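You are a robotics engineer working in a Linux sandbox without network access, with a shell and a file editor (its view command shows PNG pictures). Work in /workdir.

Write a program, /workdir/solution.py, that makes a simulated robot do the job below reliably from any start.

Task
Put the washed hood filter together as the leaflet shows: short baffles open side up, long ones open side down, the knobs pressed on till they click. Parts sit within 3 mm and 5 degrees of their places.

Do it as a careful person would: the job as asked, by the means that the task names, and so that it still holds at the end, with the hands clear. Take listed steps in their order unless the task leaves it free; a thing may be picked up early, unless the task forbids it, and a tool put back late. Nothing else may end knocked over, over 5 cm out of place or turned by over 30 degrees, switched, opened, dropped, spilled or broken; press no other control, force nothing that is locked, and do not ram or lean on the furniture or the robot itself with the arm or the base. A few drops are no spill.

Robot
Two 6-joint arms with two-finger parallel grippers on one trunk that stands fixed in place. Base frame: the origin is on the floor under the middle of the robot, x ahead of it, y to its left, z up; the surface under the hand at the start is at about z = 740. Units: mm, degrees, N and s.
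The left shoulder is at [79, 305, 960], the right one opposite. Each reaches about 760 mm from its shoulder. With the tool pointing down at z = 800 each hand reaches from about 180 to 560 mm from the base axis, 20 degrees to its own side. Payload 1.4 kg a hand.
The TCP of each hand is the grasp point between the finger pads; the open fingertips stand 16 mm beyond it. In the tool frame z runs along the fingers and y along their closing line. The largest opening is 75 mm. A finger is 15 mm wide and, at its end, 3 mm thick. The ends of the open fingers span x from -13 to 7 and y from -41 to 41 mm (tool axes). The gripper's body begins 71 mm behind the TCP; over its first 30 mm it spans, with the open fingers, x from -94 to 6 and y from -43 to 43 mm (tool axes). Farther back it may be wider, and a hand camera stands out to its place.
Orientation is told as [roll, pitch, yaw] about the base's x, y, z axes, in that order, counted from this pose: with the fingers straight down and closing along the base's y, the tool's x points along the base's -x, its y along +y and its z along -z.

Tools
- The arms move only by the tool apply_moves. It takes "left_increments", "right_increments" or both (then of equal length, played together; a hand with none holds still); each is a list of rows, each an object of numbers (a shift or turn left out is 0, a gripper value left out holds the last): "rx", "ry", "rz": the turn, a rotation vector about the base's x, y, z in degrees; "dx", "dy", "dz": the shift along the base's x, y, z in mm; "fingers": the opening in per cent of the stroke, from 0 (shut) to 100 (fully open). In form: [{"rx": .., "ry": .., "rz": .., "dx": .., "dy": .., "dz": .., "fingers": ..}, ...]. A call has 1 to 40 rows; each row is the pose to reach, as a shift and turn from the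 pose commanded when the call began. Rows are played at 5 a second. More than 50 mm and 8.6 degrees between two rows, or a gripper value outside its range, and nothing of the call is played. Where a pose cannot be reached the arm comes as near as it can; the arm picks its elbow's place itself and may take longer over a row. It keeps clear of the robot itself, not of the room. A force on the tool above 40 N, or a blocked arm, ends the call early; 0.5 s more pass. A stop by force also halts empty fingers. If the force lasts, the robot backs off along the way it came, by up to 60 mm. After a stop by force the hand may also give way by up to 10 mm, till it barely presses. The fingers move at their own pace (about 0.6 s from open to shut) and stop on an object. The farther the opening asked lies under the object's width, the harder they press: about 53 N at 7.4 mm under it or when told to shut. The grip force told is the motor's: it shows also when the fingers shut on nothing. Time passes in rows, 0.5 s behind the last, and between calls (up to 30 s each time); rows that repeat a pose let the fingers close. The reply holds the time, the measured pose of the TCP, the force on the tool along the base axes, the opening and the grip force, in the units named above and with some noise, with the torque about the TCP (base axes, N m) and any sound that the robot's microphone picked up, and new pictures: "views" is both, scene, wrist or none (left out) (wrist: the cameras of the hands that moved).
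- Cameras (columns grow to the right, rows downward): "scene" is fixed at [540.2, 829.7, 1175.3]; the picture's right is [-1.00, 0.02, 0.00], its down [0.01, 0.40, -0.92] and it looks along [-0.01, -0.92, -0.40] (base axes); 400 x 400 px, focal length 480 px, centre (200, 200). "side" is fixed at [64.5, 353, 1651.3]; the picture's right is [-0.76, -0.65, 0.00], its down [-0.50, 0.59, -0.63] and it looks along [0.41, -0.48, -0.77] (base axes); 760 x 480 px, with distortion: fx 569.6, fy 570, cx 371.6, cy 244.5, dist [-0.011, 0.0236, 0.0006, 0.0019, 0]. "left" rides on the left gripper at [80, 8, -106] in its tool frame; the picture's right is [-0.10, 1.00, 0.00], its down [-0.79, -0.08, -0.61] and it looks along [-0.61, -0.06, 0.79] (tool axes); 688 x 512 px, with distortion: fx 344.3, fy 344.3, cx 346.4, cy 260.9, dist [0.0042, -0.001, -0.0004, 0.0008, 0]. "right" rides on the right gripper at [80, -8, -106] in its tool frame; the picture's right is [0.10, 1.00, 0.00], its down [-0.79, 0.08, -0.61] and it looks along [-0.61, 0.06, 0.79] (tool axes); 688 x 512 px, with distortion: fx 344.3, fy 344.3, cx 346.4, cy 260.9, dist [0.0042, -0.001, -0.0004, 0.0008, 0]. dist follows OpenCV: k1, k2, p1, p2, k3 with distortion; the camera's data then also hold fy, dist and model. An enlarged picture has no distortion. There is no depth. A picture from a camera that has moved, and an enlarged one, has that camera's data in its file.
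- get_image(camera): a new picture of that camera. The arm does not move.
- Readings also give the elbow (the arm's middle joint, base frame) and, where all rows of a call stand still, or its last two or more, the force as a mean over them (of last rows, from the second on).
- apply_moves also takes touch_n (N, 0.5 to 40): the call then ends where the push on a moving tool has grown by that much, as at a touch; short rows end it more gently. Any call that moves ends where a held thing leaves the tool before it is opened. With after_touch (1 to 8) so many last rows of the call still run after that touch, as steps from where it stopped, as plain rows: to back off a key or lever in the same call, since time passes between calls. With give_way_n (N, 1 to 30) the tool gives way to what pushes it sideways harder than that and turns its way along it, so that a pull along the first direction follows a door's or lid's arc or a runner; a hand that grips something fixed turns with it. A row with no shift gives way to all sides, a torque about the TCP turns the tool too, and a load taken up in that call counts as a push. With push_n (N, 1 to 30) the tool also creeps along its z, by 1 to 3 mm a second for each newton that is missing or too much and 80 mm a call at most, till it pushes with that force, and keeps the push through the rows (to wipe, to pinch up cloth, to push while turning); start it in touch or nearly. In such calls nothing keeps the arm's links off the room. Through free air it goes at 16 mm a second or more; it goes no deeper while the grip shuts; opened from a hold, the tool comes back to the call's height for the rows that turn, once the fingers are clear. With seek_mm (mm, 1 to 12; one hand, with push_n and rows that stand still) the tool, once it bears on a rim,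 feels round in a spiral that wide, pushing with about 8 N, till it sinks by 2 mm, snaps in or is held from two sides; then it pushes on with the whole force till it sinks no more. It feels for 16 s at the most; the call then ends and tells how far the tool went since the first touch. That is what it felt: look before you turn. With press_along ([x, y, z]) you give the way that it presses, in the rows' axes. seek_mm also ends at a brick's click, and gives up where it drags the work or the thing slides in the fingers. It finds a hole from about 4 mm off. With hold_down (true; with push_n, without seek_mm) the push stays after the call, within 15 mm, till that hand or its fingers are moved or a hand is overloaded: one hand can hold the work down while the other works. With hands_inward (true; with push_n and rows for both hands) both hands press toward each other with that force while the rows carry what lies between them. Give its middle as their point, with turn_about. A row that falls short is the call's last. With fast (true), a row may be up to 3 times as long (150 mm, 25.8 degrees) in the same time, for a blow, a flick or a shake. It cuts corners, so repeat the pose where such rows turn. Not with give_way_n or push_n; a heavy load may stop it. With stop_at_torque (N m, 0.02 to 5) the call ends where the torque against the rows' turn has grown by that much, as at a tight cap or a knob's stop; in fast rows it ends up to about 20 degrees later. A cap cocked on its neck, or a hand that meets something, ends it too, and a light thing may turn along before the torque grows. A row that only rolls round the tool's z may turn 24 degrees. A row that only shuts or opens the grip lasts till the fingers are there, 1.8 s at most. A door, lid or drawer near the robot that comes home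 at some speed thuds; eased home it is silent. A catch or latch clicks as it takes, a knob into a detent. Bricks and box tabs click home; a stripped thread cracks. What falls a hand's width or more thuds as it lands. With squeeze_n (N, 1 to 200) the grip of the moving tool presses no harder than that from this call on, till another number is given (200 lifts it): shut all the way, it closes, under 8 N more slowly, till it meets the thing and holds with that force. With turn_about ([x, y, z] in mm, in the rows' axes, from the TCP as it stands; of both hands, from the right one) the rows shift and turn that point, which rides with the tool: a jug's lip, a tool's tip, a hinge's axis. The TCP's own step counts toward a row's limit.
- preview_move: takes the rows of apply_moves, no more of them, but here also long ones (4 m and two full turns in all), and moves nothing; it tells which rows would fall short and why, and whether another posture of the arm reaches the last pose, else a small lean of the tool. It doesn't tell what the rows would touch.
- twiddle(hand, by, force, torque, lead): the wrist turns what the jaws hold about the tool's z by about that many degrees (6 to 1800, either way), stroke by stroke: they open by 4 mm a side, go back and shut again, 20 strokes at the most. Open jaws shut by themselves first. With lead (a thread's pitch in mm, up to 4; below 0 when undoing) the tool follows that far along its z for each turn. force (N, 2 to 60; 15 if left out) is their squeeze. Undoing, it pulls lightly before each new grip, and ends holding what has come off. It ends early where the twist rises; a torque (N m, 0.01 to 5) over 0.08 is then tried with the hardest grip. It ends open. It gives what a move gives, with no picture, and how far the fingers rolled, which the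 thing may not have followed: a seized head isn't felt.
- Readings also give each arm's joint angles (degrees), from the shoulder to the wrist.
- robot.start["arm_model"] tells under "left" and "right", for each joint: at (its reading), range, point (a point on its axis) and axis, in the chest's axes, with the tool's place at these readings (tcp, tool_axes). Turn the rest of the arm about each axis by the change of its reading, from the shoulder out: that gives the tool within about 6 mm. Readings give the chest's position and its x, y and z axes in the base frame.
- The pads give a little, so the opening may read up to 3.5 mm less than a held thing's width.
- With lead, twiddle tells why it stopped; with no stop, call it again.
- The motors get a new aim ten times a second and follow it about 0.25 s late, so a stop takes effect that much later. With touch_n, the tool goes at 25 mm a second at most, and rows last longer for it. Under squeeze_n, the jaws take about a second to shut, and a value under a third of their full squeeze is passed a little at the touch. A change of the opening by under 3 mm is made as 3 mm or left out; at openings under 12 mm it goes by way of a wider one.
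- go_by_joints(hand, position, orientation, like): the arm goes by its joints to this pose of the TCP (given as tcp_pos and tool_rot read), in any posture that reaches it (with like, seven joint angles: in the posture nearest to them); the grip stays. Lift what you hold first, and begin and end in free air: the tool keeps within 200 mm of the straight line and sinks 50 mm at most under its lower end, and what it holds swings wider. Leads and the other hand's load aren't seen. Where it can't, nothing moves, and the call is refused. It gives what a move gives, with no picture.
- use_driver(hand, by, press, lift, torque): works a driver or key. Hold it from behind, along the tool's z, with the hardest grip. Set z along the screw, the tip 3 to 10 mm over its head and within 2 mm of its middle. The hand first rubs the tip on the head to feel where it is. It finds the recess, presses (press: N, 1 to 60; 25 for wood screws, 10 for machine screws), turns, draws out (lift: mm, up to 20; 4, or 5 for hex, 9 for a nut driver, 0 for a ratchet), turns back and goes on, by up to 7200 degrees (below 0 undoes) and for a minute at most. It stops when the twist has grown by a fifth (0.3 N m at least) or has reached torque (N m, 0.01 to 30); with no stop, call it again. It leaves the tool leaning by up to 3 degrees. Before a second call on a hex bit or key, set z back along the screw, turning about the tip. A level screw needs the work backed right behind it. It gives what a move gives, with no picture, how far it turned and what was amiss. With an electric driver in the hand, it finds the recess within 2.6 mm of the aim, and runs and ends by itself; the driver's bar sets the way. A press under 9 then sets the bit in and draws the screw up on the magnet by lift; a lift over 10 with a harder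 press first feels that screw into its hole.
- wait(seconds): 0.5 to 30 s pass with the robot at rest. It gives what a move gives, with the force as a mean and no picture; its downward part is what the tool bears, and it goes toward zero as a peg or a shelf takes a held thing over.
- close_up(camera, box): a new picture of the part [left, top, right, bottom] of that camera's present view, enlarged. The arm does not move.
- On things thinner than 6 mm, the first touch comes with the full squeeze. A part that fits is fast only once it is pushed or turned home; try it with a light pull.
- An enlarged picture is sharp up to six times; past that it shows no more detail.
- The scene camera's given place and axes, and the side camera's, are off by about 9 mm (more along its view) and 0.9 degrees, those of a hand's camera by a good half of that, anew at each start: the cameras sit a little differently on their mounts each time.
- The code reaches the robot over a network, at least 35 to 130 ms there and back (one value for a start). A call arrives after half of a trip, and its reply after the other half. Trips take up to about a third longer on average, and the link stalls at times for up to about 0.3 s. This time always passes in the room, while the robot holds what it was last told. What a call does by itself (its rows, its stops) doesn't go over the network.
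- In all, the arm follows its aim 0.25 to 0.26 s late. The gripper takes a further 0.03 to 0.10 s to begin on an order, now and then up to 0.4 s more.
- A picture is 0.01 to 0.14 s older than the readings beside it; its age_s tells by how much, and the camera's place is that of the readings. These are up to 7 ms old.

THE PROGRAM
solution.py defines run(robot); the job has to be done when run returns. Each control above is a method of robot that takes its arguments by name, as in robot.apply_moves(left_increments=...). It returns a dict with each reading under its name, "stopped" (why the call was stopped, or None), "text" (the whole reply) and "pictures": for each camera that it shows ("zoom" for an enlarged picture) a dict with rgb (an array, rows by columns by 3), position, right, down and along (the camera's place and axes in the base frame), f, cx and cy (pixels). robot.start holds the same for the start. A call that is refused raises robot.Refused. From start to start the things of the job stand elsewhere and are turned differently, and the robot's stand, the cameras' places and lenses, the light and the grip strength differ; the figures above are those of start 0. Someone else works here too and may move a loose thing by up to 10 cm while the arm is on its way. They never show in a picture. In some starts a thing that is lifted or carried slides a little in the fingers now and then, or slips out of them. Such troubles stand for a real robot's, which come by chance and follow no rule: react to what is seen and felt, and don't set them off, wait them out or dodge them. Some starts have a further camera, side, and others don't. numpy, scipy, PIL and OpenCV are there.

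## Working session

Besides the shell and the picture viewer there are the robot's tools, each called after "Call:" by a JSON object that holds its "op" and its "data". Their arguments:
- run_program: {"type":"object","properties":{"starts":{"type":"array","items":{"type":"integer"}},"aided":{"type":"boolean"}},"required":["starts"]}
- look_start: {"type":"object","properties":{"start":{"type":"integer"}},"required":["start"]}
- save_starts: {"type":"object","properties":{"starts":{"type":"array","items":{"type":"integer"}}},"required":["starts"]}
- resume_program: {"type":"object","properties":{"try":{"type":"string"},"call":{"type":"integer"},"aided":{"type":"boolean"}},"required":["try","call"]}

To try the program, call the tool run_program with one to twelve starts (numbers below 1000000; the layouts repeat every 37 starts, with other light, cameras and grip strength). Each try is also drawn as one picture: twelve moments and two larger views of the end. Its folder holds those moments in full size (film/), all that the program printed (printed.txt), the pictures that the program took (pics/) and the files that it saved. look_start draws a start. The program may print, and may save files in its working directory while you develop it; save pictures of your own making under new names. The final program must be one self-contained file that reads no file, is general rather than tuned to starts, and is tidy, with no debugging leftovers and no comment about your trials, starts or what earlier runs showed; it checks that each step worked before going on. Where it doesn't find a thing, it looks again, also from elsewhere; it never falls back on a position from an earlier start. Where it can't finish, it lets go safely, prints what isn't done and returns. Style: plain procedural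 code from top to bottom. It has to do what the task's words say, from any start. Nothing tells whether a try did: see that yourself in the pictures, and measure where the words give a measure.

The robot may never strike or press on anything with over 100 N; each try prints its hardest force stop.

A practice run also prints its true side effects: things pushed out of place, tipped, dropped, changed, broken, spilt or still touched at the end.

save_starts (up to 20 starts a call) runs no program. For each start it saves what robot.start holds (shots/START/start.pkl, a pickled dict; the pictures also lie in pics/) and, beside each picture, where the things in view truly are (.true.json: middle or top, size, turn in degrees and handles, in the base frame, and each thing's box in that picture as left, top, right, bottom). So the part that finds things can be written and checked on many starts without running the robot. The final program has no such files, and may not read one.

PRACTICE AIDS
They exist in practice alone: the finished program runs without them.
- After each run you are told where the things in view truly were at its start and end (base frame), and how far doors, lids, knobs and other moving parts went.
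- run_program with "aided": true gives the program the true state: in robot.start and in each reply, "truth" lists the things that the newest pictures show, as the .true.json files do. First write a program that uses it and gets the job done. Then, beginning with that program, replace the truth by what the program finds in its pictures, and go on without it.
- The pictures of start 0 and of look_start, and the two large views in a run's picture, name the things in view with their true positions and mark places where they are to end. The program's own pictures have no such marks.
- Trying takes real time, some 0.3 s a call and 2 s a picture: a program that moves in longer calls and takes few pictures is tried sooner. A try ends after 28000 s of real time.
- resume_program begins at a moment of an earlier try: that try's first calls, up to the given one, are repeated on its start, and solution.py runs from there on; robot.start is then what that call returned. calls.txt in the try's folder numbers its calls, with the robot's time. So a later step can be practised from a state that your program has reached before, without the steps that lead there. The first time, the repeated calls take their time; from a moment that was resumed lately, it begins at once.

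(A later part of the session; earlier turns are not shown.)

```bash
cd /workdir; cat src/a_geometry.py; cat src/b_w_find.py
```

```text
"""Puts the hood filter together: short baffles, long baffles, clamp bars, knobs.

The hand cameras fit edge models of the frame and the parts. A Kalman filter turns these fits into
the poses of the things and into a correction of each arm's readings. Parts that one arm cannot
carry all the way are set down where the other arm reaches them. Units: mm, degrees, N.
"""
from itertools import product
from types import SimpleNamespace as Record

import cv2
import numpy as np
from numpy.linalg import inv, norm
from scipy.spatial import ConvexHull

HANDS = ("left", "right")
SIDE = {"left": 1, "right": -1}
OTHER = {"left": "right", "right": "left"}
NAMES = {"frame": "filter frame", "short": "short baffle", "long": "long baffle", "bar": "clamp bar", "knob": "knob"}
REST_Z = 744.0      # things on the trays and on the mat stand at this height
PITCH = 52.06       # from one baffle to the next
STUD_X, STUD_Y = 88.7, 132.2
WEB = {"short": 0, "long": 11.45}   # the height at which a baffle's flat side begins


# ---------------------------------------------------------------- poses

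def pose(shift=(0, 0, 0), turn=(0, 0, 0)):
    T = np.eye(4)
    T[:3, :3] = cv2.Rodrigues(np.radians(np.asarray(turn, float)))[0]
    T[:3, 3] = shift
    return T


def spin(x=0, y=0, z=0):
    return pose(turn=(x, y, z))


def twist(d):
    return pose(d[:3], d[3:])


def turn_of(R):
    return np.degrees(cv2.Rodrigues(np.ascontiguousarray(R[:3, :3]))[0].ravel())


def between(A, B):
    """Shift and turn from A to B, in the axes of A."""
    D = inv(A) @ B
    return np.r_[D[:3, 3], turn_of(D)]


def apply(T, points):
    return np.asarray(points, float) @ T[:3, :3].T + T[:3, 3]


def raised(T, height):
    return pose((0, 0, height)) @ T


def heading(T):
    return np.degrees(np.arctan2(T[1, 0], T[0, 0]))


def leaning(lean):
    """The tool pointing down, its fingers leaning toward +x and closing along y."""
    return spin(y=180 - lean)


# ---------------------------------------------------------------- shapes

def solid(points):
    """A convex body: its corners, its face planes, and its edges with the two face normals."""
    hull = ConvexHull(points)
    eq = hull.equations
    edges = [np.r_[hull.points[np.delete(corners, k)].ravel(), eq[i, :3], eq[j, :3]]
             for i, corners in enumerate(hull.simplices) for k, j in enumerate(hull.neighbors[i])
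             if j > i and eq[i, :3] @ eq[j, :3] < 0.99999]
    planes = eq[np.unique(np.round(eq, 4) + 0.0, axis=0, return_index=True)[1]]
    return Record(points=hull.points[hull.vertices], planes=planes, edges=np.array(edges))


def block(*layers):
    return solid([(x, y, z) for x0, x1, y0, y1, z in layers for x in (x0, x1) for y in (y0, y1)])


def box(x0, x1, y0, y1, z0, z1):
    return block((x0, x1, y0, y1, z0), (x0, x1, y0, y1, z1))


def circle(radius, z):
    a = np.arange(24) * np.pi / 12
    return np.c_[radius * np.cos(a), radius * np.sin(a), np.full(24, z)]


def lathe(T, *rings):
    return solid(apply(T, np.vstack([circle(radius, z) for radius, z in rings])))


def hole(x, radius, z):
    """The edges round the top of a hole."""
    a = circle(radius, z) + (x, 0, 0)
    b = np.roll(a, 1, axis=0)
    return np.c_[a, b, np.tile((0, 0, 1), (24, 1)), ((x, 0, z) - (a + b) / 2) / radius]


def depth_in(solids, points):
    """How deep each point lies in the nearest body; below zero outside."""
    return np.max([-(points @ s.planes[:, :3].T + s.planes[:, 3]).max(1) for s in solids], axis=0)


def shape(solids, step, more_edges=(), shows=lambda points: True):
    """Bodies together with points spread along their outer edges."""
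    edges = np.vstack([s.edges for s in solids] + list(more_edges))
    length = norm(edges[:, 3:6] - edges[:, :3], axis=1)
    count = np.ceil(length / step).astype(int)
    part = np.concatenate([(np.arange(n) + 0.5) / n for n in count])[:, None]
    edges, length, count = (np.repeat(a, count, axis=0) for a in (edges, length, count))
    run, n1, n2 = edges[:, 3:6] - edges[:, :3], edges[:, 6:9], edges[:, 9:]
    points = edges[:, :3] + part * run
    keep = (depth_in(solids, points + 0.2 * n1 - 0.1 * n2) < 0) & (depth_in(solids, points + 0.2 * n2 - 0.1 * n1) < 0)
    keep &= shows(points)
    corners = np.vstack([s.points for s in solids])
    return Record(solids=solids, points=points[keep], along=(run / length[:, None])[keep], n1=n1[keep], n2=n2[keep],
                  weight=np.minimum(1, length / count / (0.7 * step))[keep], corners=corners, high=corners.max(0))


def frame_shape():
    solids = []
    for s in (-1, 1):
        rail = (-79.4, 79.4, s * 121.8, s * 142)
        wall = (s * 97.3, s * 100.5, -122.1, 122.1)
        solids += [block((*rail, 0), (*rail, 14.8), (-79.4, 79.4, s * 123.7, s * 140.3, 18.3)),
                   block((*wall, 0), (*wall, 16), (s * 98, s * 99.8, -122.1, 122.1, 19.2)),
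                   box(s * 64.1, s * 98, -122.1, 122.1, 0, 3.5),
                   box(s * 81.3, s * 98, -122.1, 122.1, 1, 7.2)]
        for t in (-1, 1):
            solids += [box(s * 79.4, s * 100.5, t * 122.1, t * 142, 0, 22.7),
                       lathe(pose((s * STUD_X, t * STUD_Y, 0)), (2.95, 20), (2.95, 37), (1.95, 38))]
        for y in PITCH * np.arange(-1.5, 2):
            tooth = (s * 66.1, s * 81.1, y - 8.2, y + 8.2)
            seat = (s * 81.7, s * 97.5, y - 14.3, y + 14.3)
            solids += [block((*tooth, 1), (*tooth, 11.1), (s * 66.1, s * 81.1, y - 5.4, y + 5.4, 16)),
                       block((*seat, 2), (*seat, 17.1), (s * 82.7, s * 96, y - 11.9, y + 11.9, 21))]
    return shape(solids, 4)


def channel(half, web):
    """A baffle of this half length. A thin wall shows one edge."""
    solids = [box(-half, half, s * 15.5, s * 16.85, 0, 12.85) for s in (-1, 1)]
    solids.append(box(-half, half, -15.5, 15.5, web, web + 1.4))
    return shape(solids, 3, shows=lambda points: np.abs(np.abs(points[:, 1]) - 15.5) > 0.01)


def bar_shape():
    solids = [box(-141, 141, -8.85, 8.85, 0, 5.5),
              lathe(pose((0, 0, 33.5), (0, 90, 0)), (2.8, -41), (2.8, 41))]
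    solids += [lathe(pose((x, 0, 0)), (2.8, 4), (2.8, 29.5)) for x in (-45, 45)]
    return shape(solids, 3, [hole(x, 4, 5.5) for x in (-STUD_Y, STUD_Y)])


def finger_solids(width):
    """The outer ends of the fingers, in the tool's axes."""
    corners = [(6, 0, 16), (-6.5, 0, 16), (6, 1.9, 16), (-6.5, 1.9, 16),
               (6.5, 1.8, -40), (6.5, 15.4, -40), (-54.8, 1.8, -40), (-54.8, 1.9, -40)]
    return [solid([(x, s * (width / 2 + y), z) for x, y, z in corners]) for s in (-1, 1)]


def hand_solids(width):
    """A generous outline of the gripper, in the tool's axes."""
    corners = [(7, 0, 16), (-8, 0, 16), (7, 3, 16), (-8, 3, 16),
               (7, 0, -71), (7, 28, -71), (-94, 0, -71), (-94, 10, -71)]
    fingers = [solid([(x, s * (width / 2 + y), z) for x, y, z in corners]) for s in (-1, 1)]
    return fingers + [box(-94, 8, -55, 55, -105, -60), box(-80, -8, -36, 36, -240, -100)]


# Loose parts have their origin in the middle of their foot and their length along x.
SHAPES = {
    "frame": frame_shape(),
    "short": channel(80, WEB["short"]),
    "long": channel(95.5, WEB["long"]),
    "bar": bar_shape(),
    "knob": shape([lathe(pose(), (8.75, 0), (8.75, 10.7)),
                   lathe(pose(), (8.75, 9.7), (10.3, 11.2), (11, 13), (11, 17.8), (5, 19.8))], 2),
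}

# Where the parts belong, in the frame's axes and in the order of the leaflet.
PLACES = {
    "short": [pose((0, k * PITCH, 3.5)) for k in range(-2, 3)],
    "long": [pose((0, (k + 0.5) * PITCH, 9.6)) for k in range(-2, 2)],
    "bar": [pose((s * STUD_X, 0, 22.7), (0, 0, 90)) for s in (-1, 1)],
    "knob": [pose((s * STUD_X, t * STUD_Y, 28.2)) for s in (-1, 1) for t in (-1, 1)],
}

# The turns by which a fallen part comes to lie on its side or its back.
TIPPED = {
    "frame": [],
    "short": [spin(x=roll) for roll in (-90, 90, 180)],
    "long": [spin(x=roll) for roll in (-90, 90, 180)],
    "bar": [spin(x=roll) for roll in (-102, 102)],
    "knob": [spin(z=yaw) @ spin(y=79) for yaw in range(0, 360, 30)] + [spin(y=180)],
}


def lying(kind, turn):
    """The pose of a part that is turned like this and rests on the origin."""
    corners = apply(turn, SHAPES[kind].corners)
    return pose((*-(corners.min(0) + corners.max(0))[:2] / 2, -corners[:, 2].min())) @ turn


# ---------------------------------------------------------------- the arms

LINKS = np.array([(0, 0, 0), (20, 0, 0), (0, 0, 264), (245, 0, 60), (74, 0, 0), (0, 0, 0)], float)
AXES = np.array([(0, 0, 1), (0, 1, 0), (0, 1, 0), (0, 1, 0), (0, 0, 1), (1, 0, 0)], float)
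FLANGE = pose((166.4, 0, -44), (0, 90, 0))
FOREARM, FOREARM_BEND = np.hypot(245, 60), np.degrees(np.arctan2(245, 60))
LOWEST = np.array([-140, -88, 16 - FOREARM_BEND, -88, -88, -118])
HIGHEST = np.array([140, 118, 85, 88, 88, 118])
MASSES = [(1.4, (0, 0, 132)), (1.0, (122, 0, 30)), (0.45, (37, 0, 0)), (0.4, (35, 0, 0)), (0.8, (70, 0, 0))]
FRICTION = np.array([0.1, 0.38, 0.15, 0.1, 0.17, 0.16])   # a joint trails its command by this much
STIFFNESS = np.radians([80, 80, 80, 40, 10, 10])          # N m for each degree that it trails


def shoulder(hand):
    return np.array([60, 300 * SIDE[hand], 960.0])


def links(hand, q):
    frames = [pose(shoulder(hand))]
    for link, axis, angle in zip(LINKS, AXES, q):
        frames.append(frames[-1] @ pose(link, axis * angle))
    return frames[1:]


def forward(hand, q):
    return links(hand, q)[-1] @ FLANGE


def joints_for(hand, T, straightest=np.cos(np.radians(16))):
    """The joint angles for a tool pose. Out of reach, the arm stretches toward it as far as it may."""
    wrist = T @ inv(FLANGE)
    x, y, z = wrist[:3, 3] - shoulder(hand)
    base = np.arctan2(y, x)
    R = spin(z=-np.degrees(base)) @ wrist
    pitch = np.arctan2(-R[2, 0], R[0, 0])
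    out, up = np.hypot(x, y) - 20 - 74 * np.cos(pitch), z + 74 * np.sin(pitch)
    bend = np.arccos(np.clip((out ** 2 + up ** 2 - 264 ** 2 - FOREARM ** 2) / (528 * FOREARM), -1, straightest))
    upper = np.arctan2(out, up) - np.arctan2(FOREARM * np.sin(bend), 264 + FOREARM * np.cos(bend))
    elbow = bend - np.radians(FOREARM_BEND)
    return np.degrees([base, upper, elbow, pitch - upper - elbow,
                       np.arcsin(np.clip(R[1, 0], -1, 1)), np.arctan2(-R[1, 2], R[1, 1])])


def gravity_torques(hand, q):
    frames = links(hand, q)
    torques, mass, moment = np.zeros(6), 0, np.zeros(3)
    for j in range(5, 0, -1):
        kg, centre = MASSES[j - 1]
        mass, moment = mass + kg, moment + kg * apply(frames[j], centre)
        arm, axis = moment - mass * frames[j][:3, 3], frames[j][:3, :3] @ AXES[j]
        torques[j] = 0.0098 * (axis[1] * arm[0] - axis[0] * arm[1])
    return torques


def yielding(hand, q, force):
    """How far the soft joints give way while the tool exerts this force."""
    tip = forward(hand, q)[:3, 3]
    torques = [np.cross(tip - T[:3, 3], force) @ T[:3, :3] @ axis for T, axis in zip(links(hand, q), AXES)]
    return np.array(torques) / 1000 / STIFFNESS


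def read_tool(reply, hand):
    roll, pitch, yaw = reply[hand + "_tool_rot"]
    return pose(reply[hand + "_tcp_pos"], (0, 0, yaw)) @ spin(y=pitch) @ spin(x=roll) @ leaning(0)


# ---------------------------------------------------------------- finding a lost part

def swollen(mask, size):
    return cv2.dilate(np.uint8(mask), np.ones((size, size))) > 0


def edge_marks(shot, form, T, screens):
    """The pixels on and beside a shape's visible edges."""
    index, marks = visible(shot, form, T, screens), np.zeros(shot.grey.shape, np.uint8)
    ends = [pixels(shot, apply(T, form.points[index] + reach * form.along[index])) for reach in (-1.5, 1.5)]
    cv2.polylines(marks, list(np.int32(np.rint(np.stack(ends, 1)))), False, 1)
    return swollen(marks, 5)


def depth_picture(solids, T, rays):
    """How far along the camera's axis each pixel's ray meets a body at T."""
    bands = np.array_split(rays.reshape(-1, 3), rays.size // 24000 + 1)
    return np.concatenate([entry(solids, T, band) for band in bands], dtype=np.float32).reshape(rays.shape[:2])


def take_stock(job, shot, kind):
    """Notes for each pixel what the known things explain, and whether it has the colour of metal."""
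    shot.eye, shot.screens = camera(job, shot.hand), screens_in(job, shot, known(job))
    shot.pixels = np.float32(np.stack(np.meshgrid(*map(np.arange, shot.size)), -1))
    shot.rays = np.dstack([(shot.pixels - shot.centre) / shot.f, np.ones(shot.grey.shape)])
    depths = [depth_picture(solids, T, shot.rays) for solids, T, _ in shot.screens]
    shot.depth, shot.light, shot.colour = np.min(depths, 0), shot.tone.max(2), np.ptp(shot.tone, axis=2)
    black = [True] * len(HANDS) + [thing.kind == "knob" for thing in known(job)]
    shot.black = swollen(np.isfinite(np.compress(black, depths, 0)).any(0), 15)
    shot.stray = (shot.colour < 0.17) & (shot.light > np.median(shot.light) - 0.3) & ~swollen(np.isfinite(shot.depth), 7)
    shot.lines = cv2.Canny(np.uint8(np.clip(110 * (shot.tone - 3.3), 0, 255)), 14, 28, L2gradient=True) > 0
    for i, thing in enumerate(known(job) if kind != "knob" else [], len(HANDS)):
        shot.explained[edge_marks(shot, thing.form, shot.screens[i][1], shot.screens[:i] + shot.screens[i + 1:])] = 1


def at_height(shot, u, height):
    """The points at this height over the table that show at these pixels."""
    rays = np.c_[(u - shot.centre) / shot.f, np.ones(len(u))] @ shot.eye[:3, :3].T
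    return shot.eye[:3, 3] + rays * (REST_Z + height - shot.eye[2, 3]) / np.minimum(rays[:, 2:], -0.01)


def knob_guesses(shot):
    """Poses of a knob at the patches of its size that are darkest against what is round them."""
    def ring(radius, image):
        spokes = [np.float32(shot.pixels + scale[..., None] * u) for u in circle(radius, 0)[::2, :2]]
        return np.sort([cv2.remap(image, u, None, cv2.INTER_LINEAR, borderMode=cv2.BORDER_REPLICATE) for u in spokes], 0)

    fall, light, guesses = -shot.rays @ shot.up, cv2.GaussianBlur(shot.light, (0, 0), 1.5), []
    scale = shot.f * fall / (shot.eye[2, 3] - REST_Z - 20)
    dark = ring(18, light)[1:9].mean(0) - ring(8.5, light + 2 * np.maximum(shot.colour - 0.3, 0))[6:11].mean(0)
    dark *= ~shot.black & (fall > 0.5)
    for _ in range(3):
        _, darkest, _, u = cv2.minMaxLoc(dark)
        cv2.circle(dark, u, 25, 0, -1)
        heights = (10, 26, 42) if swollen(np.isfinite(shot.depth), 25)[u[::-1]] else (10,)
        for height in heights * (darkest > 0.28):
            T = pose(at_height(shot, np.array([u]), height)[0] - (0, 0, 10))
            guesses += [(T @ lying("knob", turn), (4, 4, 4, 12, 12, 0.1)) for turn in [pose()] + TIPPED["knob"]]
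    return guesses


def edge_guesses(shot, kind):
    """Poses of a baffle or bar along the longest straight edges of metal that nothing explains."""
    def mean_along(image, ends):
        u = np.clip(np.linspace(*ends, 30), 0, shot.size - 1).astype(int)
        return image[u[:, 1], u[:, 0]].mean()

    lines, edges = cv2.createLineSegmentDetector().detect(np.uint8(np.clip(shot.rgb.min(2), 0, 255)))[0], []
    for ends in () if lines is None else lines.reshape(-1, 2, 2):
        (a, b), across = at_height(shot, ends, 20), (ends[1] - ends[0])[::-1] * (4, -4) / norm(ends[1] - ends[0])
        grey = max(mean_along(shot.grey, ends + across), mean_along(shot.grey, ends - across))
        length = norm(b - a) * grey * (1 - mean_along(shot.explained, ends))
        if length > 25 and max(a[0], b[0]) < 780 and max(norm(p - shot.eye[:3, 3]) for p in (a, b)) < 550:
            edges.append((length, a, b))
    half, width, _ = SHAPES[kind].high
    guesses = []
    for _, a, b in sorted(edges, key=lambda edge: -edge[0])[:6]:
        T = pose((a + b) / 2 - (0, 0, 13), (0, 0, np.degrees(np.arctan2(*(b - a)[1::-1]))))
        spare = half - norm(b - a) / 2
        guesses += [(T @ pose((along, side * width, 0)) @ lying(kind, turn), (8, 6, 8, 18, 5, 2))
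                    for along in ((-spare, spare) if spare > 12 else (0,))
                    for side in (-0.8, 0.8) for turn in [pose()] + TIPPED[kind]]
    return guesses


def wrong_shading(shot, kind, T):
    """From 0 to 1: a baffle's flat side is evenly lit, whereas its hollow side darkens toward the walls."""
    if kind not in WEB:
        return 0
    web = apply(T, [(x, y, WEB[kind] + 0.7) for y in range(-12, 13, 3) for x in range(-64, 65, 8)])
    u = tuple(np.clip(pixels(shot, web), 0, shot.size - 1).astype(int).T[::-1])
    seen = (in_picture(shot, web) & (web[:, 2] < shot.depth[u])).reshape(9, -1).all(0)
    if not seen.any():
        return 0.5
    light, eye = shot.light[u].reshape(9, -1)[:, seen], inv(T)[1:3, 3]
    hollow = eye[1] / norm(eye) * (1 if kind == "short" else -1)
    return abs(hollow) * np.clip((0.08 - np.ptp(np.median(light - light.mean(0), 1))) / 0.04 * np.sign(hollow), 0, 1)


def contact(job, thing, T):
    """How deep a part at T sinks into the table or the known things; below zero, how far it is clear of them."""
    corners = apply(T, thing.form.corners)
    depths = [REST_Z - corners[:, 2].min()]
    for other in known(job):
        P = where(job, other)
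        depths += [depth_in(other.form.solids, apply(inv(P), corners)).max(),
                   depth_in(thing.form.solids, apply(inv(T) @ P, other.form.points[::2])).max()]
    return max(depths)


def merit(job, shot, thing, found):
    """How well a fit explains the picture: by its edges, and by what lies within and round its outline."""
    T, form = shot.eye @ found.pose, thing.form
    u = np.clip(pixels(shot, apply(found.pose, form.corners)), 0, shot.size - 1).astype(int)[:, ::-1]
    part = tuple(slice(max(low - 9, 0), high + 10) for low, high in zip(u.min(0), u.max(0)))
    scene = shot.depth[part]
    inside = depth_picture(form.solids, found.pose, shot.rays[part]) < scene
    around = swollen(inside, 9 if thing.kind == "knob" else 15) & ~swollen(inside, 4)
    others = [middle(where(job, other), other) for other in known(job) if other is not job.frame]
    if not around.any() or any(norm(middle(T, thing) - other) < 14 for other in others):
        return 0
    shown = len(visible(shot, form, found.pose, shot.screens)) / (len(visible(shot, form, found.pose, [])) + 1)
    shown *= in_picture(shot, apply(found.pose, form.points)).mean()
    adrift = max(0, abs(contact(job, thing, T) + 1) - 4)
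    value = found.score * min(1, 0.1 + 1.1 * shown) - 0.025 * adrift - 0.04 * (T[2, 2] < 0.7)
    if thing.kind == "knob":
        darker = np.percentile(shot.light[part][around], 25) - np.percentile(shot.light[part][inside], 75)
        return value + 0.5 * min(darker, 0.4) - 0.15
    plain = ~swollen(~inside, 5) & ~edge_marks(shot, form, found.pose, shot.screens)[part]
    value -= (shot.lines[part][plain].sum() + 2) / (plain.sum() + 20) + 0.3 * (1 - shot.grey[part][inside].mean())
    value += 0.1 * shot.stray[part][inside].mean() - 0.6 * shot.stray[part][around].mean()
    return value - 0.1 * wrong_shading(shot, thing.kind, found.pose)


def try_pose(job, shot, thing, T, prior):
    found = fit(shot, thing.form, inv(shot.eye) @ T, prior, shot.screens)
    discount = 0.04 * sum(alike(thing, shot.eye @ found.pose, P) for P in thing.refuted)
    return Record(pose=shot.eye @ found.pose, covariance=found.covariance,
                  merit=merit(job, shot, thing, found) / job.arms[shot.hand].clarity - discount)


def alike(thing, A, B):
    return norm(middle(A, thing) - middle(B, thing)) < 6 and A[:3, 2] @ B[:3, 2] > 0.97


def distinct(thing, tried, count):
    """The best of the tried poses that differ from each other."""
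    best = []
    for found in sorted(tried, key=lambda found: -found.merit):
        if found.merit > 0.45 and not any(alike(thing, found.pose, other.pose) for other in best):
            best.append(found)
    return best[:count]


def candidates(job, shot, thing):
    """The poses at which the picture may show a lost part, the likeliest first."""
    def attempt(guesses):
        return [try_pose(job, shot, thing, T, np.diag(np.square(spread))) for T, spread in guesses]

    kind, centre = thing.kind, pose(middle(pose(), thing))
    take_stock(job, shot, kind)
    if kind == "knob":
        return distinct(thing, attempt(knob_guesses(shot)), 10)
    spots = [T for _, T in spot(shot, shot.eye, kind, screens_in(job, shot, known(job), 4), 0.6, 0.5)[:3]]
    level = [T @ lying(kind, turn) for T in spots for turn in [pose()] + TIPPED[kind]]
    level += [thing.pose] + [job.frame.pose @ place for place in PLACES[kind]]
    tried = attempt(edge_guesses(shot, kind) + [(T, (8, 5, 5, 8, 3, 3)) for T in level])
    tried += attempt((found.pose @ centre @ spin(x=roll) @ inv(centre), (8, 6, 6, 8, 4, 2))
                     for found in distinct(thing, tried, 3) for roll in range(30, 360, 30))
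    return distinct(thing, tried, 10)


def find_again(job, thing, looks):
    """Enters a lost part at the pose that two pictures, each with its candidates, bear out best."""
    leeway, best = np.diag(np.square([2.5, 2.5, 2.5, 1, 0.7, 0.7])), 2 * 0.62
    for (_, options), (shot, _) in (looks, looks[::-1]):
        for found in options:
            checked = try_pose(job, shot, thing, found.pose, 4 * found.covariance + leeway)
            if found.merit + checked.merit > best:
                best = found.merit + checked.merit
                suppose(job, thing, checked.pose, (4, 4, 3, 4, 2.5, 2))
```

```bash
cd /workdir; cat src/b_vision.py; cat dev/extra_std.py; head -c 3000 dev/extra.py
```

```text
# ---------------------------------------------------------------- fitting shapes to a picture

def shot_of(picture):
    """A hand's picture without its distortion, its colours balanced on the grey of the gripper."""
    up = np.array([picture[axis][2] for axis in ("right", "down", "along")])
    f, centre = picture["f"], np.array([picture["cx"], picture["cy"]]) - 0.5
    lens = [np.array([[f, 0, centre[0]], [0, fy, centre[1]], [0, 0, 1]]) for fy in (picture.get("fy", f), f)]
    maps = cv2.initUndistortRectifyMap(lens[0], np.array(picture.get("dist", [0] * 5), float), None, lens[1],
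                                       picture["rgb"].shape[1::-1], cv2.CV_32F)
    rgb = cv2.remap(picture["rgb"], *maps, cv2.INTER_CUBIC, borderMode=cv2.BORDER_REPLICATE)
    cast = np.median(rgb[476:510, 220:450], axis=(0, 1)) + 1
    rgb = np.float32(rgb * (cast.mean() / cast))
    tone = cv2.GaussianBlur(np.log(rgb + 25), (0, 0), 0.7)
    return Record(rgb=rgb, f=f, centre=centre, size=np.array(rgb.shape[1::-1]), up=up, tone=tone,
                  grey=np.clip((0.44 - np.ptp(tone, axis=2)) / 0.2, 0.02, 1), explained=np.zeros_like(tone[..., 0]))


def pixels(shot, points):
    return shot.centre + shot.f * points[:, :2] / np.maximum(points[:, 2:], 1)


def in_picture(shot, points):
    u = pixels(shot, points)
    return (points[:, 2] > 15) & (u > 3).all(1) & (u < shot.size - 4).all(1)


def entry(solids, T, points, grow=0):
    """At what share of the way from the camera to each point a body at T is met; all in the camera's axes."""
    back = inv(T)
    rays, first = points @ back[:3, :3].T, np.full(len(points), np.inf)
    for s in solids:
        slope = s.planes[:, :3] @ rays.T + 1e-9
        t = -(s.planes @ back[:, 3] - grow)[:, None] / slope
        into = np.where(slope < 0, t, 0).max(0, initial=0)
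        first = np.where(into < np.minimum(first, np.where(slope > 0, t, np.inf).min(0, initial=np.inf)), into, first)
    return first


def behind(solids, T, points, grow):
    return entry(solids, T, points, grow) < 1


def visible(shot, form, T, screens):
    """The edge points that show. Screens are (bodies, pose, margin) that may stand before them."""
    points, rays = apply(T, form.points), form.points - inv(T)[:3, 3]
    front1, front2 = np.sum(rays * form.n1, 1) < 0, np.sum(rays * form.n2, 1) < 0
    crease = front1 & (np.sum(form.n1 * form.n2, 1) < 0.9)
    index = np.flatnonzero(((front1 != front2) | crease) & in_picture(shot, points))
    for solids, place, grow in list(screens) + [(form.solids, T, -0.15)]:
        index = index[~behind(solids, place, points[index], grow)]
    return index


def edges_of(shot, form, T, index, prior):
    """Where these edge points lie in the picture, and how they move across the edge with the pose."""
    points, along = apply(T, form.points[index]), form.along[index] @ T[:3, :3].T
    depth = points[:, 2:]
    tangent = along[:, :2] - points[:, :2] * along[:, 2:] / depth
    length = norm(tangent, axis=1, keepdims=True) + 1e-9
    tangent /= length
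    normal = tangent[:, ::-1] * (-1, 1)
    slope = (np.c_[normal, -np.sum(normal * points[:, :2], 1)[:, None] / depth] * shot.f / depth) @ T[:3, :3]
    J = np.c_[slope, np.radians(np.cross(form.points[index], slope))]
    n1, n2, up = form.n1[index], form.n2[index], shot.up @ T[:3, :3]
    upper, lower = np.where((n1 @ up > n2 @ up)[:, None], [n1, n2], [n2, n1])
    on_top = upper @ up > 0.5
    inward = on_top * np.sign(np.sum(slope * (upper * np.sum(n1 * n2, 1, keepdims=True) - lower), 1))
    weight = form.weight[index] * np.where(on_top, 1, 0.6) * np.minimum(1, length * shot.f / depth)[:, 0]
    leverage = weight * np.sum(J @ inv((J.T * weight) @ J + 30 * inv(prior)) * J, 1)
    return Record(at=pixels(shot, points), tangent=tangent, normal=normal, J=J, weight=weight,
                  inward=inward[:, None], share=(weight / weight.sum() + leverage / leverage.sum()) / 2)


def contrast(shot, edges, reach):
    """The strength of the picture's edges, every half pixel across each of the shape's edges.

    Also how much each counts: half if it is explained otherwise, and at a top face as far as that side is grey.
    """
    def sample(image, across, along):
        u = (edges.at + along * edges.tangent)[:, None] + across[..., None] * edges.normal[:, None]
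        return cv2.remap(image, np.float32(u), None, cv2.INTER_LINEAR, borderMode=cv2.BORDER_REPLICATE)

    across = np.arange(-reach - 0.5, reach + 0.6, 0.5)
    tone = sum(sample(shot.tone, across, k) for k in range(-2, 3)) / 5
    grey = np.where(edges.inward, sample(shot.grey, across[1:-1] + 2 * edges.inward, 0), 1)
    return norm(tone[:, 2:] - tone[:, :-2], axis=2), grey * (1 - sample(shot.explained, across[1:-1], 0) / 2)


def rough_fit(shot, form, T, prior, screens, seed):
    """The best of many poses drawn round T."""
    random = np.random.default_rng(seed)
    edges = edges_of(shot, form, T, random.permutation(visible(shot, form, T, screens))[:500], prior)
    spread = np.sqrt(np.sum(edges.J @ prior * edges.J, 1))
    reach = int(np.clip(3 * np.percentile(spread, 95), 8, 60))
    strength, grey = contrast(shot, edges, reach)
    strength = np.float32(grey * strength / (strength + 0.08))
    tries = random.normal(size=(4000, 6)) @ np.linalg.cholesky(prior).T
    for blur in np.geomspace(reach / 6, 0.8, 7):
        ridge = cv2.GaussianBlur(strength, (0, 1), 2 * blur) - cv2.GaussianBlur(strength, (0, 1), 8 * blur)
        ridge[:, [0, -1]] = 0
        column = np.clip(np.rint(2 * (tries @ edges.J.T + reach)), 0, 4 * reach).astype(int)
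        score = ridge[np.arange(len(ridge)), column] @ edges.share
        score = score / max(score.max(), 1e-6) - 0.01 * np.sum(tries @ inv(prior) * tries, 1)
        best = tries[np.argsort(-score)[:50]]
        near = inv((edges.J.T * edges.share) @ edges.J / (0.6 * blur) ** 2 + 4 * inv(prior))
        tries = np.vstack([best, np.repeat(best, 20, 0) + random.normal(size=(1000, 6)) @ np.linalg.cholesky(near).T])
    return T @ twist(best[0])


def fine_fit(shot, form, T, expected, prior, screens):
    """Draws the shape's edges onto the picture's. Gives the pose, a score, and the pose's covariance."""
    for reach, widths in ((6, np.geomspace(3, 1.2, 8)), (4, (1.2, 1, 0.8, 0.7, 0.6, 0.6))):
        index = visible(shot, form, T, screens)
        if len(index) < 12:
            return Record(pose=T, score=0, covariance=prior)
        edges = edges_of(shot, form, T, index, prior)
        strength, grey = contrast(shot, edges, reach)
        a, b, c = strength[:, :-2], strength[:, 1:-1], strength[:, 2:]
        vertex = np.clip(0.5 * (a - c) / np.minimum(a - 2 * b + c, -1e-9), -0.5, 0.5)
        offset = 0.5 * (np.arange(1, 4 * reach) + vertex) - reach
        clear = np.maximum(b - 0.012, 0) * ((b > a) & (b >= c))
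        clear = grey[:, 1:-1] * clear / (clear + 0.04)
        step, gone = np.zeros(6), between(expected, T)
        for width in widths:
            miss = offset - (edges.J @ step)[:, None]
            match = clear * np.exp(-0.5 * (miss / width) ** 2)
            total = match.sum(1) + 1e-9
            weighted = edges.J.T * edges.weight * total / (total + 0.25) / (2 * width) ** 2
            covariance = inv(weighted @ edges.J + inv(prior))
            step += covariance @ (weighted @ (np.sum(match * miss, 1) / total) - inv(prior) @ (step + gone))
        T = T @ twist(step)
    match = (clear * np.exp(-0.5 * miss ** 2)).max(1)
    return Record(pose=T, score=match @ edges.share, covariance=covariance)


def fit(shot, form, T, prior, screens=()):
    if len(visible(shot, form, T, screens)) < 12:
        return Record(pose=T, score=0, covariance=prior)
    starts = [T] + [rough_fit(shot, form, T, prior, screens, seed) for seed in range(2)]
    fits = [fine_fit(shot, form, start, T, 4 * prior, screens) for start in starts]
    return max(fits, key=lambda f: f.score - 0.006 * between(T, f.pose) @ inv(prior) @ between(T, f.pose))


def camera_mount(reply, hand):
    """Where the camera sits on the tool, measured from the fingertips in its own picture."""
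    picture = reply["pictures"][hand]
    left, _, right = np.linalg.svd(np.c_[picture["right"], picture["down"], picture["along"]])
    camera = pose(picture["position"])
    camera[:3, :3] = left @ right
    tips = shape(finger_solids(reply[hand + "_width"]), 2)
    tips.weight *= np.clip((tips.points[:, 2] + 30) / 30, 1e-3, 1)
    shot, T = shot_of(picture), inv(camera) @ read_tool(reply, hand)
    shot.up = T[:3, 2]
    prior = np.diag(np.square([5, 5, 5, 0.08, 0.08, 0.08]))
    fits = [fit(shot, tips, pose((0, 0, depth)) @ T, prior) for depth in range(-24, 25, 8)]
    return inv(max(fits, key=lambda found: found.score).pose)


# ---------------------------------------------------------------- spotting things by their colour

CELL = 2.5
GRID = np.stack(np.meshgrid(np.arange(170, 830, CELL), np.arange(-650, 700, CELL), indexing="ij"), -1)
SHOWS_AT = {"frame": 14, "short": 7, "long": 12.8, "bar": 5.5, "knob": 14}   # height of the face seen from above


def zones(kind, x, y):
    """The parts of a thing's outline seen from above: those on it and those round it."""
    x, y, (length, width, _) = np.abs(x), np.abs(y), SHAPES[kind].high
    if kind == "knob":
        return [np.hypot(x, y) < 9], [np.abs(np.hypot(x, y) - 22) < 4]
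    if kind == "frame":
        return ([(np.abs(x - 83) < 13) & (y < 125), (np.abs(y - 132) < 7) & (x < 90)],
                [(np.abs(x - 116) < 8) & (y < 140), (np.abs(y - 157) < 8) & (x < 100)])
    on = y < width - 3
    return ([on & (x < length - 3), on & (np.abs(x - length + 9) < 6)],
            [(np.abs(y - width - 9) < 4) & (x < length), on & (np.abs(x - length - 9) < 6)])


def stencil(kind, yaw):
    half = int(norm(SHAPES[kind].high[:2]) / CELL) + 10
    x, y = np.mgrid[-half:half + 1, -half:half + 1] * CELL
    c, s = np.cos(np.radians(yaw)), np.sin(np.radians(yaw))
    on, around = zones(kind, c * x + s * y, c * y - s * x)
    return [np.float32(sum(z / z.sum() for z in group) / len(group) / 2) for group in (on, around)]


def from_above(shot, eye, height, screens):
    """The picture laid onto a level plane: how metallic and how dark each cell is, zero where unseen."""
    points = apply(inv(eye), np.c_[GRID.reshape(-1, 2), np.full(GRID.size // 2, height)])
    seen = in_picture(shot, points) & (norm(points, axis=1) < 2.2 * (eye[2, 3] - height))
    for solids, place, grow in screens:
        seen[seen] = ~behind(solids, place, points[seen], grow)
    u = pixels(shot, points).reshape(GRID.shape).astype(np.float32)
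    rgb = cv2.remap(cv2.GaussianBlur(shot.rgb, (0, 0), 1), u, None, cv2.INTER_LINEAR) + np.float32(1)
    seen, light = seen.reshape(GRID.shape[:2]), rgb.max(2)
    dark = np.clip((0.55 - light / (np.median(light[seen]) if seen.any() else 255)) / 0.1, -1, 1)
    metal = np.minimum(np.clip((rgb.min(2) / light - 0.75) / 0.06, -1, 1), -dark)
    return np.float32(metal * seen), np.float32(dark * seen), np.float32(seen)


def spot(shot, eye, kind, screens, least, unseen=0):
    """Level poses at which the picture shows something like this kind of thing, each with a score.

    Up to a third of the outline that is out of sight counts as unseen: 1 for it, -1 against it.
    """
    def under(layer, weights):
        return cv2.filter2D(layer, -1, weights, borderType=cv2.BORDER_CONSTANT)

    metal, dark, seen = from_above(shot, eye, REST_Z + SHOWS_AT[kind], screens)
    yaws = [0] if kind == "knob" else np.arange(-90, 90, 2 if kind == "bar" else 4)
    scores = []
    for yaw in yaws:
        on, around = stencil(kind, yaw)
        inside = under(np.maximum(dark, np.minimum(metal, 0)) if kind == "knob" else metal, on)
        score = inside - under(dark if kind == "knob" else metal, around)
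        if unseen:
            score += unseen * np.minimum(1 - under(seen, on + around), 0.33)
        scores.append(score * (inside > 0.15))
    best, which, found = np.max(scores, 0), np.argmax(scores, 0), []
    while best.max() > least and len(found) < 8:
        cell = np.unravel_index(best.argmax(), best.shape)
        T = pose((*GRID[cell], REST_Z), (0, 0, yaws[which[cell]]))
        found.append((best[cell], T))
        best[(np.abs((GRID - GRID[cell]) @ T[:2, :2]) < SHAPES[kind].high[:2] + 12).all(2)] = 0
    return found


# ---------------------------------------------------------------- what is known, and how well

# An arm's error: its base's pose, its joints' zeros, their sag and play under weight, and its tool's pose.
ARM_SPREAD = np.r_[4, 4, 4, 0.6, 0.6, 0.6, [1.5] * 6, [0.15] * 6, [0.2] * 6, 3, 3, 3, 1.5, 1.5, 1.5]
ARM_DRIFT = np.r_[[0] * 24, 0.5, 0.5, 0.5, 0.1, 0.1, 0.1]    # what 200 mm of travel add to it
ARM_RATTLE = 0.12 * (np.arange(30) == 6)                     # no weight takes up the first joint's play
ON_TRAY = (15, 15, 0.3, 0.2, 0.1, 6)
SLID = np.array([7, 1, 4, 2, 8, 1])                          # how far a part may slide in the fingers


def begin(robot):
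    kinds = ["frame"] + [kind for kind, places in PLACES.items() for _ in places]
    things = [Record(kind=kind, form=SHAPES[kind], pose=None, home=None, holder=None, place=None, lost=True, fast=False,
                     match=np.inf, refuted=[], slot=np.arange(6) + 60 + 6 * i) for i, kind in enumerate(kinds)]
    arms = {hand: Record(slot=np.arange(30) + 30 * i, mount=camera_mount(robot.start, hand), clarity=0.6,
                         command=joints_for(hand, read_tool(robot.start, hand)), slack=0, trim=0, misses=[],
                         last_look=read_tool(robot.start, hand)) for i, hand in enumerate(HANDS)}
    spread = np.r_[ARM_SPREAD, ARM_SPREAD, np.ones(6 * len(things))]
    return Record(robot=robot, reply=robot.start, heard="", arms=arms, things=things, frame=things[0],
                  state=np.zeros(len(spread)), covariance=np.diag(spread ** 2))


def joints(job, hand):
    return joints_for(hand, read_tool(job.reply, hand), straightest=1)


def tool(job, hand, q=None, state=None):
    """The true pose of the tool at these readings of the joints."""
    q = joints(job, hand) if q is None else q
    base, zero, sag, play, tip = (job.state if state is None else state)[job.arms[hand].slot].reshape(5, 6)
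    root, torques = pose(shoulder(hand)), gravity_torques(hand, q)
    q = q + zero + sag * torques + play * np.tanh(torques / 0.1)
    return root @ twist(base) @ inv(root) @ forward(hand, q) @ twist(tip)


def aim(job, hand, T):
    """The readings of the joints at which the tool truly is at T."""
    q = joints_for(hand, T)
    for _ in range(2):
        q = joints_for(hand, forward(hand, q) @ inv(tool(job, hand, q)) @ T)
    return q


def camera(job, hand, state=None):
    return tool(job, hand, state=state) @ job.arms[hand].mount


def where(job, thing, state=None):
    """A thing's pose in the base frame. Its own pose is kept in the axes of its holder: a hand or the frame."""
    own = thing.pose if state is None else thing.pose @ twist(state[thing.slot])
    if thing.holder == "frame":
        return where(job, job.frame, state) @ own
    return tool(job, thing.holder, state=state) @ own if thing.holder else own


def suppose(job, thing, T, spread, holder=None):
    """Forgets what was known about a thing's pose and starts anew from T."""
    thing.pose, thing.holder, thing.lost = T, holder, False
    job.covariance[thing.slot] = job.covariance[:, thing.slot] = 0
    doubt(job, thing, spread)


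def doubt(job, thing, spread):
    job.covariance[thing.slot, thing.slot] += np.square(spread) * (1, 1, 1, 1, 1, thing.kind != "knob") + 1e-3


def lose(job, thing):
    """Keeps only the pose at which a thing was last believed to be."""
    thing.pose, thing.holder, thing.place, thing.lost = where(job, thing), None, None, True


def refute(job, thing):
    """Gives up a part as lost because it could not be taken where it seemed to lie."""
    lose(job, thing)
    thing.refuted.append(thing.pose)


def known(job):
    return [thing for thing in job.things if not (thing.lost or thing.holder == "frame" and job.frame.lost)]


def middle(T, thing):
    return apply(T, (0, 0, thing.form.high[2] / 2))


def levelled(T, thing):
    """The upright pose on the table under a part at T."""
    return pose((*middle(T, thing)[:2], REST_Z), (0, 0, heading(T)))


def covers(job, thing, point, margin=8):
    """Whether a point lies over or under a thing that stands upright."""
    T = where(job, thing)
    return bool((np.abs(apply(inv(T), (*point[:2], T[2, 3]))[:2]) < thing.form.high[:2] + margin).all())


def listen(job, reply):
    job.heard += "".join(line for line in reply["text"].splitlines() if line.startswith("heard"))
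    return reply


def photo(job, hand):
    arm, now = job.arms[hand], read_tool(job.reply, hand)
    travel = min(norm(between(arm.last_look, now) * (1, 1, 1, 3, 3, 3)) / 200 + 0.05, 2)
    job.covariance[arm.slot, arm.slot] += travel * ARM_DRIFT ** 2 + ARM_RATTLE ** 2
    arm.last_look = now
    shot = shot_of(listen(job, job.robot.get_image(camera=hand))["pictures"][hand])
    shot.hand = hand
    return shot


def screens_in(job, shot, things, grow=0.7):
    back = inv(camera(job, shot.hand))
    return ([(hand_solids(job.reply[hand + "_width"]), back @ tool(job, hand), 1.5) for hand in HANDS]
            + [(thing.form.solids, back @ where(job, thing), grow) for thing in things])


def track(job, shot, thing, found=None, leeway=30):
    """Looks for a thing where it is expected, at most about leeway beside that, and learns from the fit."""
    def view(state):
        return inv(camera(job, shot.hand, state)) @ where(job, thing, state)

    arm = job.arms[shot.hand]
    expected, J = view(job.state), np.zeros((6, len(job.state)))
    for i in {*thing.slot, *job.frame.slot, *arm.slot, *job.arms.get(thing.holder, arm).slot}:
        J[:, i] = between(expected, view(job.state + 0.01 * (np.arange(len(job.state)) == i))) / 0.01
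    ray = np.r_[inv(expected)[:3, 3], 0, 0, 0]
    blur = np.diag(np.square([0.15, 0.15, 0.15, 0.1, 0.1, 0.1]))
    blur += np.outer(ray, ray) * (0.002 if thing is job.frame else 0.005) ** 2
    spread = J @ job.covariance @ J.T
    if found is None:
        beside = np.diag([1, 1, 1, 0, 0, 1.5]) - np.outer(ray, ray) / (ray @ ray)
        screens = screens_in(job, shot, [other for other in known(job) if other is not thing])
        found = fit(shot, thing.form, expected, inv(inv(spread + 4 * blur) + beside / leeway ** 2), screens)
        if thing.holder in HANDS and found.score < 0.85 * arm.clarity:
            slid = fit(shot, thing.form, expected, spread + np.diag(SLID ** 2), screens)
            if slid.score > max(found.score + 0.08, 0.7 * arm.clarity):
                doubt(job, thing, SLID)
                return track(job, shot, thing, slid)
    surprise, total = between(expected, found.pose), spread + found.covariance + blur
    if found.score < 0.62 * arm.clarity or surprise @ inv(total) @ surprise > 45:
        return False
    if thing is job.frame:
        arm.clarity += 0.2 * (found.score + 0.04 - arm.clarity)
    gain = job.covariance @ J.T @ inv(total)
    job.state += gain @ surprise
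    job.covariance -= gain @ total @ gain.T
    for other in job.things:
        if other.pose is not None:
            other.pose = other.pose @ twist(job.state[other.slot])
        job.state[other.slot] = 0
    return True


def find_frame(job, shot):
    """Enters the frame if the picture shows it. The camera may still be tilted some degrees from its reading."""
    frame, screens, spots = job.frame, screens_in(job, shot, []), []
    for tilt in (-6, -3, 0, 3, 6):
        eye = camera(job, shot.hand) @ spin(x=tilt)
        spots += [(score, inv(eye) @ T, T) for score, T in spot(shot, eye, "frame", screens, 0.4)]
    inside = [thing for thing in job.things if thing.holder == "frame"]
    prior = np.diag(np.square([10, 10, 12, 3, 3, 3]))
    for _, seen_at, T in sorted(spots, key=lambda s: -s[0])[:6]:
        if frame.pose is not None and T[:3, 0] @ frame.pose[:3, 0] < 0:
            seen_at, T = seen_at @ spin(z=180), T @ spin(z=180)
        found = Record(pose=seen_at)
        for spread in (prior, prior / 9):
            contents = [(thing.form.solids, found.pose @ thing.pose, 0.7) for thing in inside]
            found = fit(shot, frame.form, found.pose, spread, screens + contents)
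        if found.score > 0.68 * job.arms[shot.hand].clarity:
            suppose(job, frame, T, (40, 40, 0.3, 0.2, 0.1, 8) if frame.pose is None else (40, 40, 2, 1, 1, 8))
            frame.lost = not track(job, shot, frame, found)
            if not frame.lost:
                return


def enter_parts(job, shot):
    """Enters the parts that the picture shows on their trays. Where two kinds fit, the better match stays."""
    eye, screens, spots = camera(job, shot.hand), screens_in(job, shot, []), []
    for kind in PLACES:
        least, unseen = {"bar": (0.68, 0.5), "knob": (0.7, 0)}.get(kind, (0.76, -1))
        spots += [(score, kind, T) for score, T in spot(shot, eye, kind, screens, least, unseen)]
    for score, kind, T in sorted(spots, key=lambda s: -s[0]):
        there = [thing for thing in known(job) if covers(job, thing, T[:3, 3])]
        new = next((thing for thing in job.things if thing.kind == kind and thing.pose is None), None)
        if there and there[0].kind == kind:
            there[0].match = max(there[0].match, score)
            track(job, shot, there[0])
        elif new and all(other.match < score for other in there):
            for other in there:
                other.lost = True
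            suppose(job, new, T, ON_TRAY)
            new.match, fits = score, track(job, shot, new, leeway=3)
            for other in there:
                other.lost = False
            for mistaken in there if fits else [new]:
                mistaken.pose, mistaken.lost = None, True
DROP={}; SEED=1
_search=search
def search(job,thing,near,*a):
    job.searches=getattr(job,'searches',0)+1
    if job.searches>30: raise SystemError('too many searches')
    job.views=0
    r=_search(job,thing,near,*a); job.views=-999
    return r
_look_at=look_at
def look_at(job,*a,**k):
    job.views=getattr(job,'views',-999)+1
    if job.views>14: raise SystemError('search too long')
    return _look_at(job,*a,**k)
DROP=dict(short=.15,long=.2,bar=.3,knob=.25); SEED=5
_search=search
def search(job,thing,near,*a):
    job.searches=getattr(job,'searches',0)+1
    if job.searches>30: raise SystemError('too many searches')
    job.views=0
    r=_search(job,thing,near,*a); job.views=-999
    return r
_look_at=look_at
def look_at(job,*a,**k):
    job.views=getattr(job,'views',-999)+1
    if job.views>14: raise SystemError('search too long')
    return _look_at(job,*a,**k)
```

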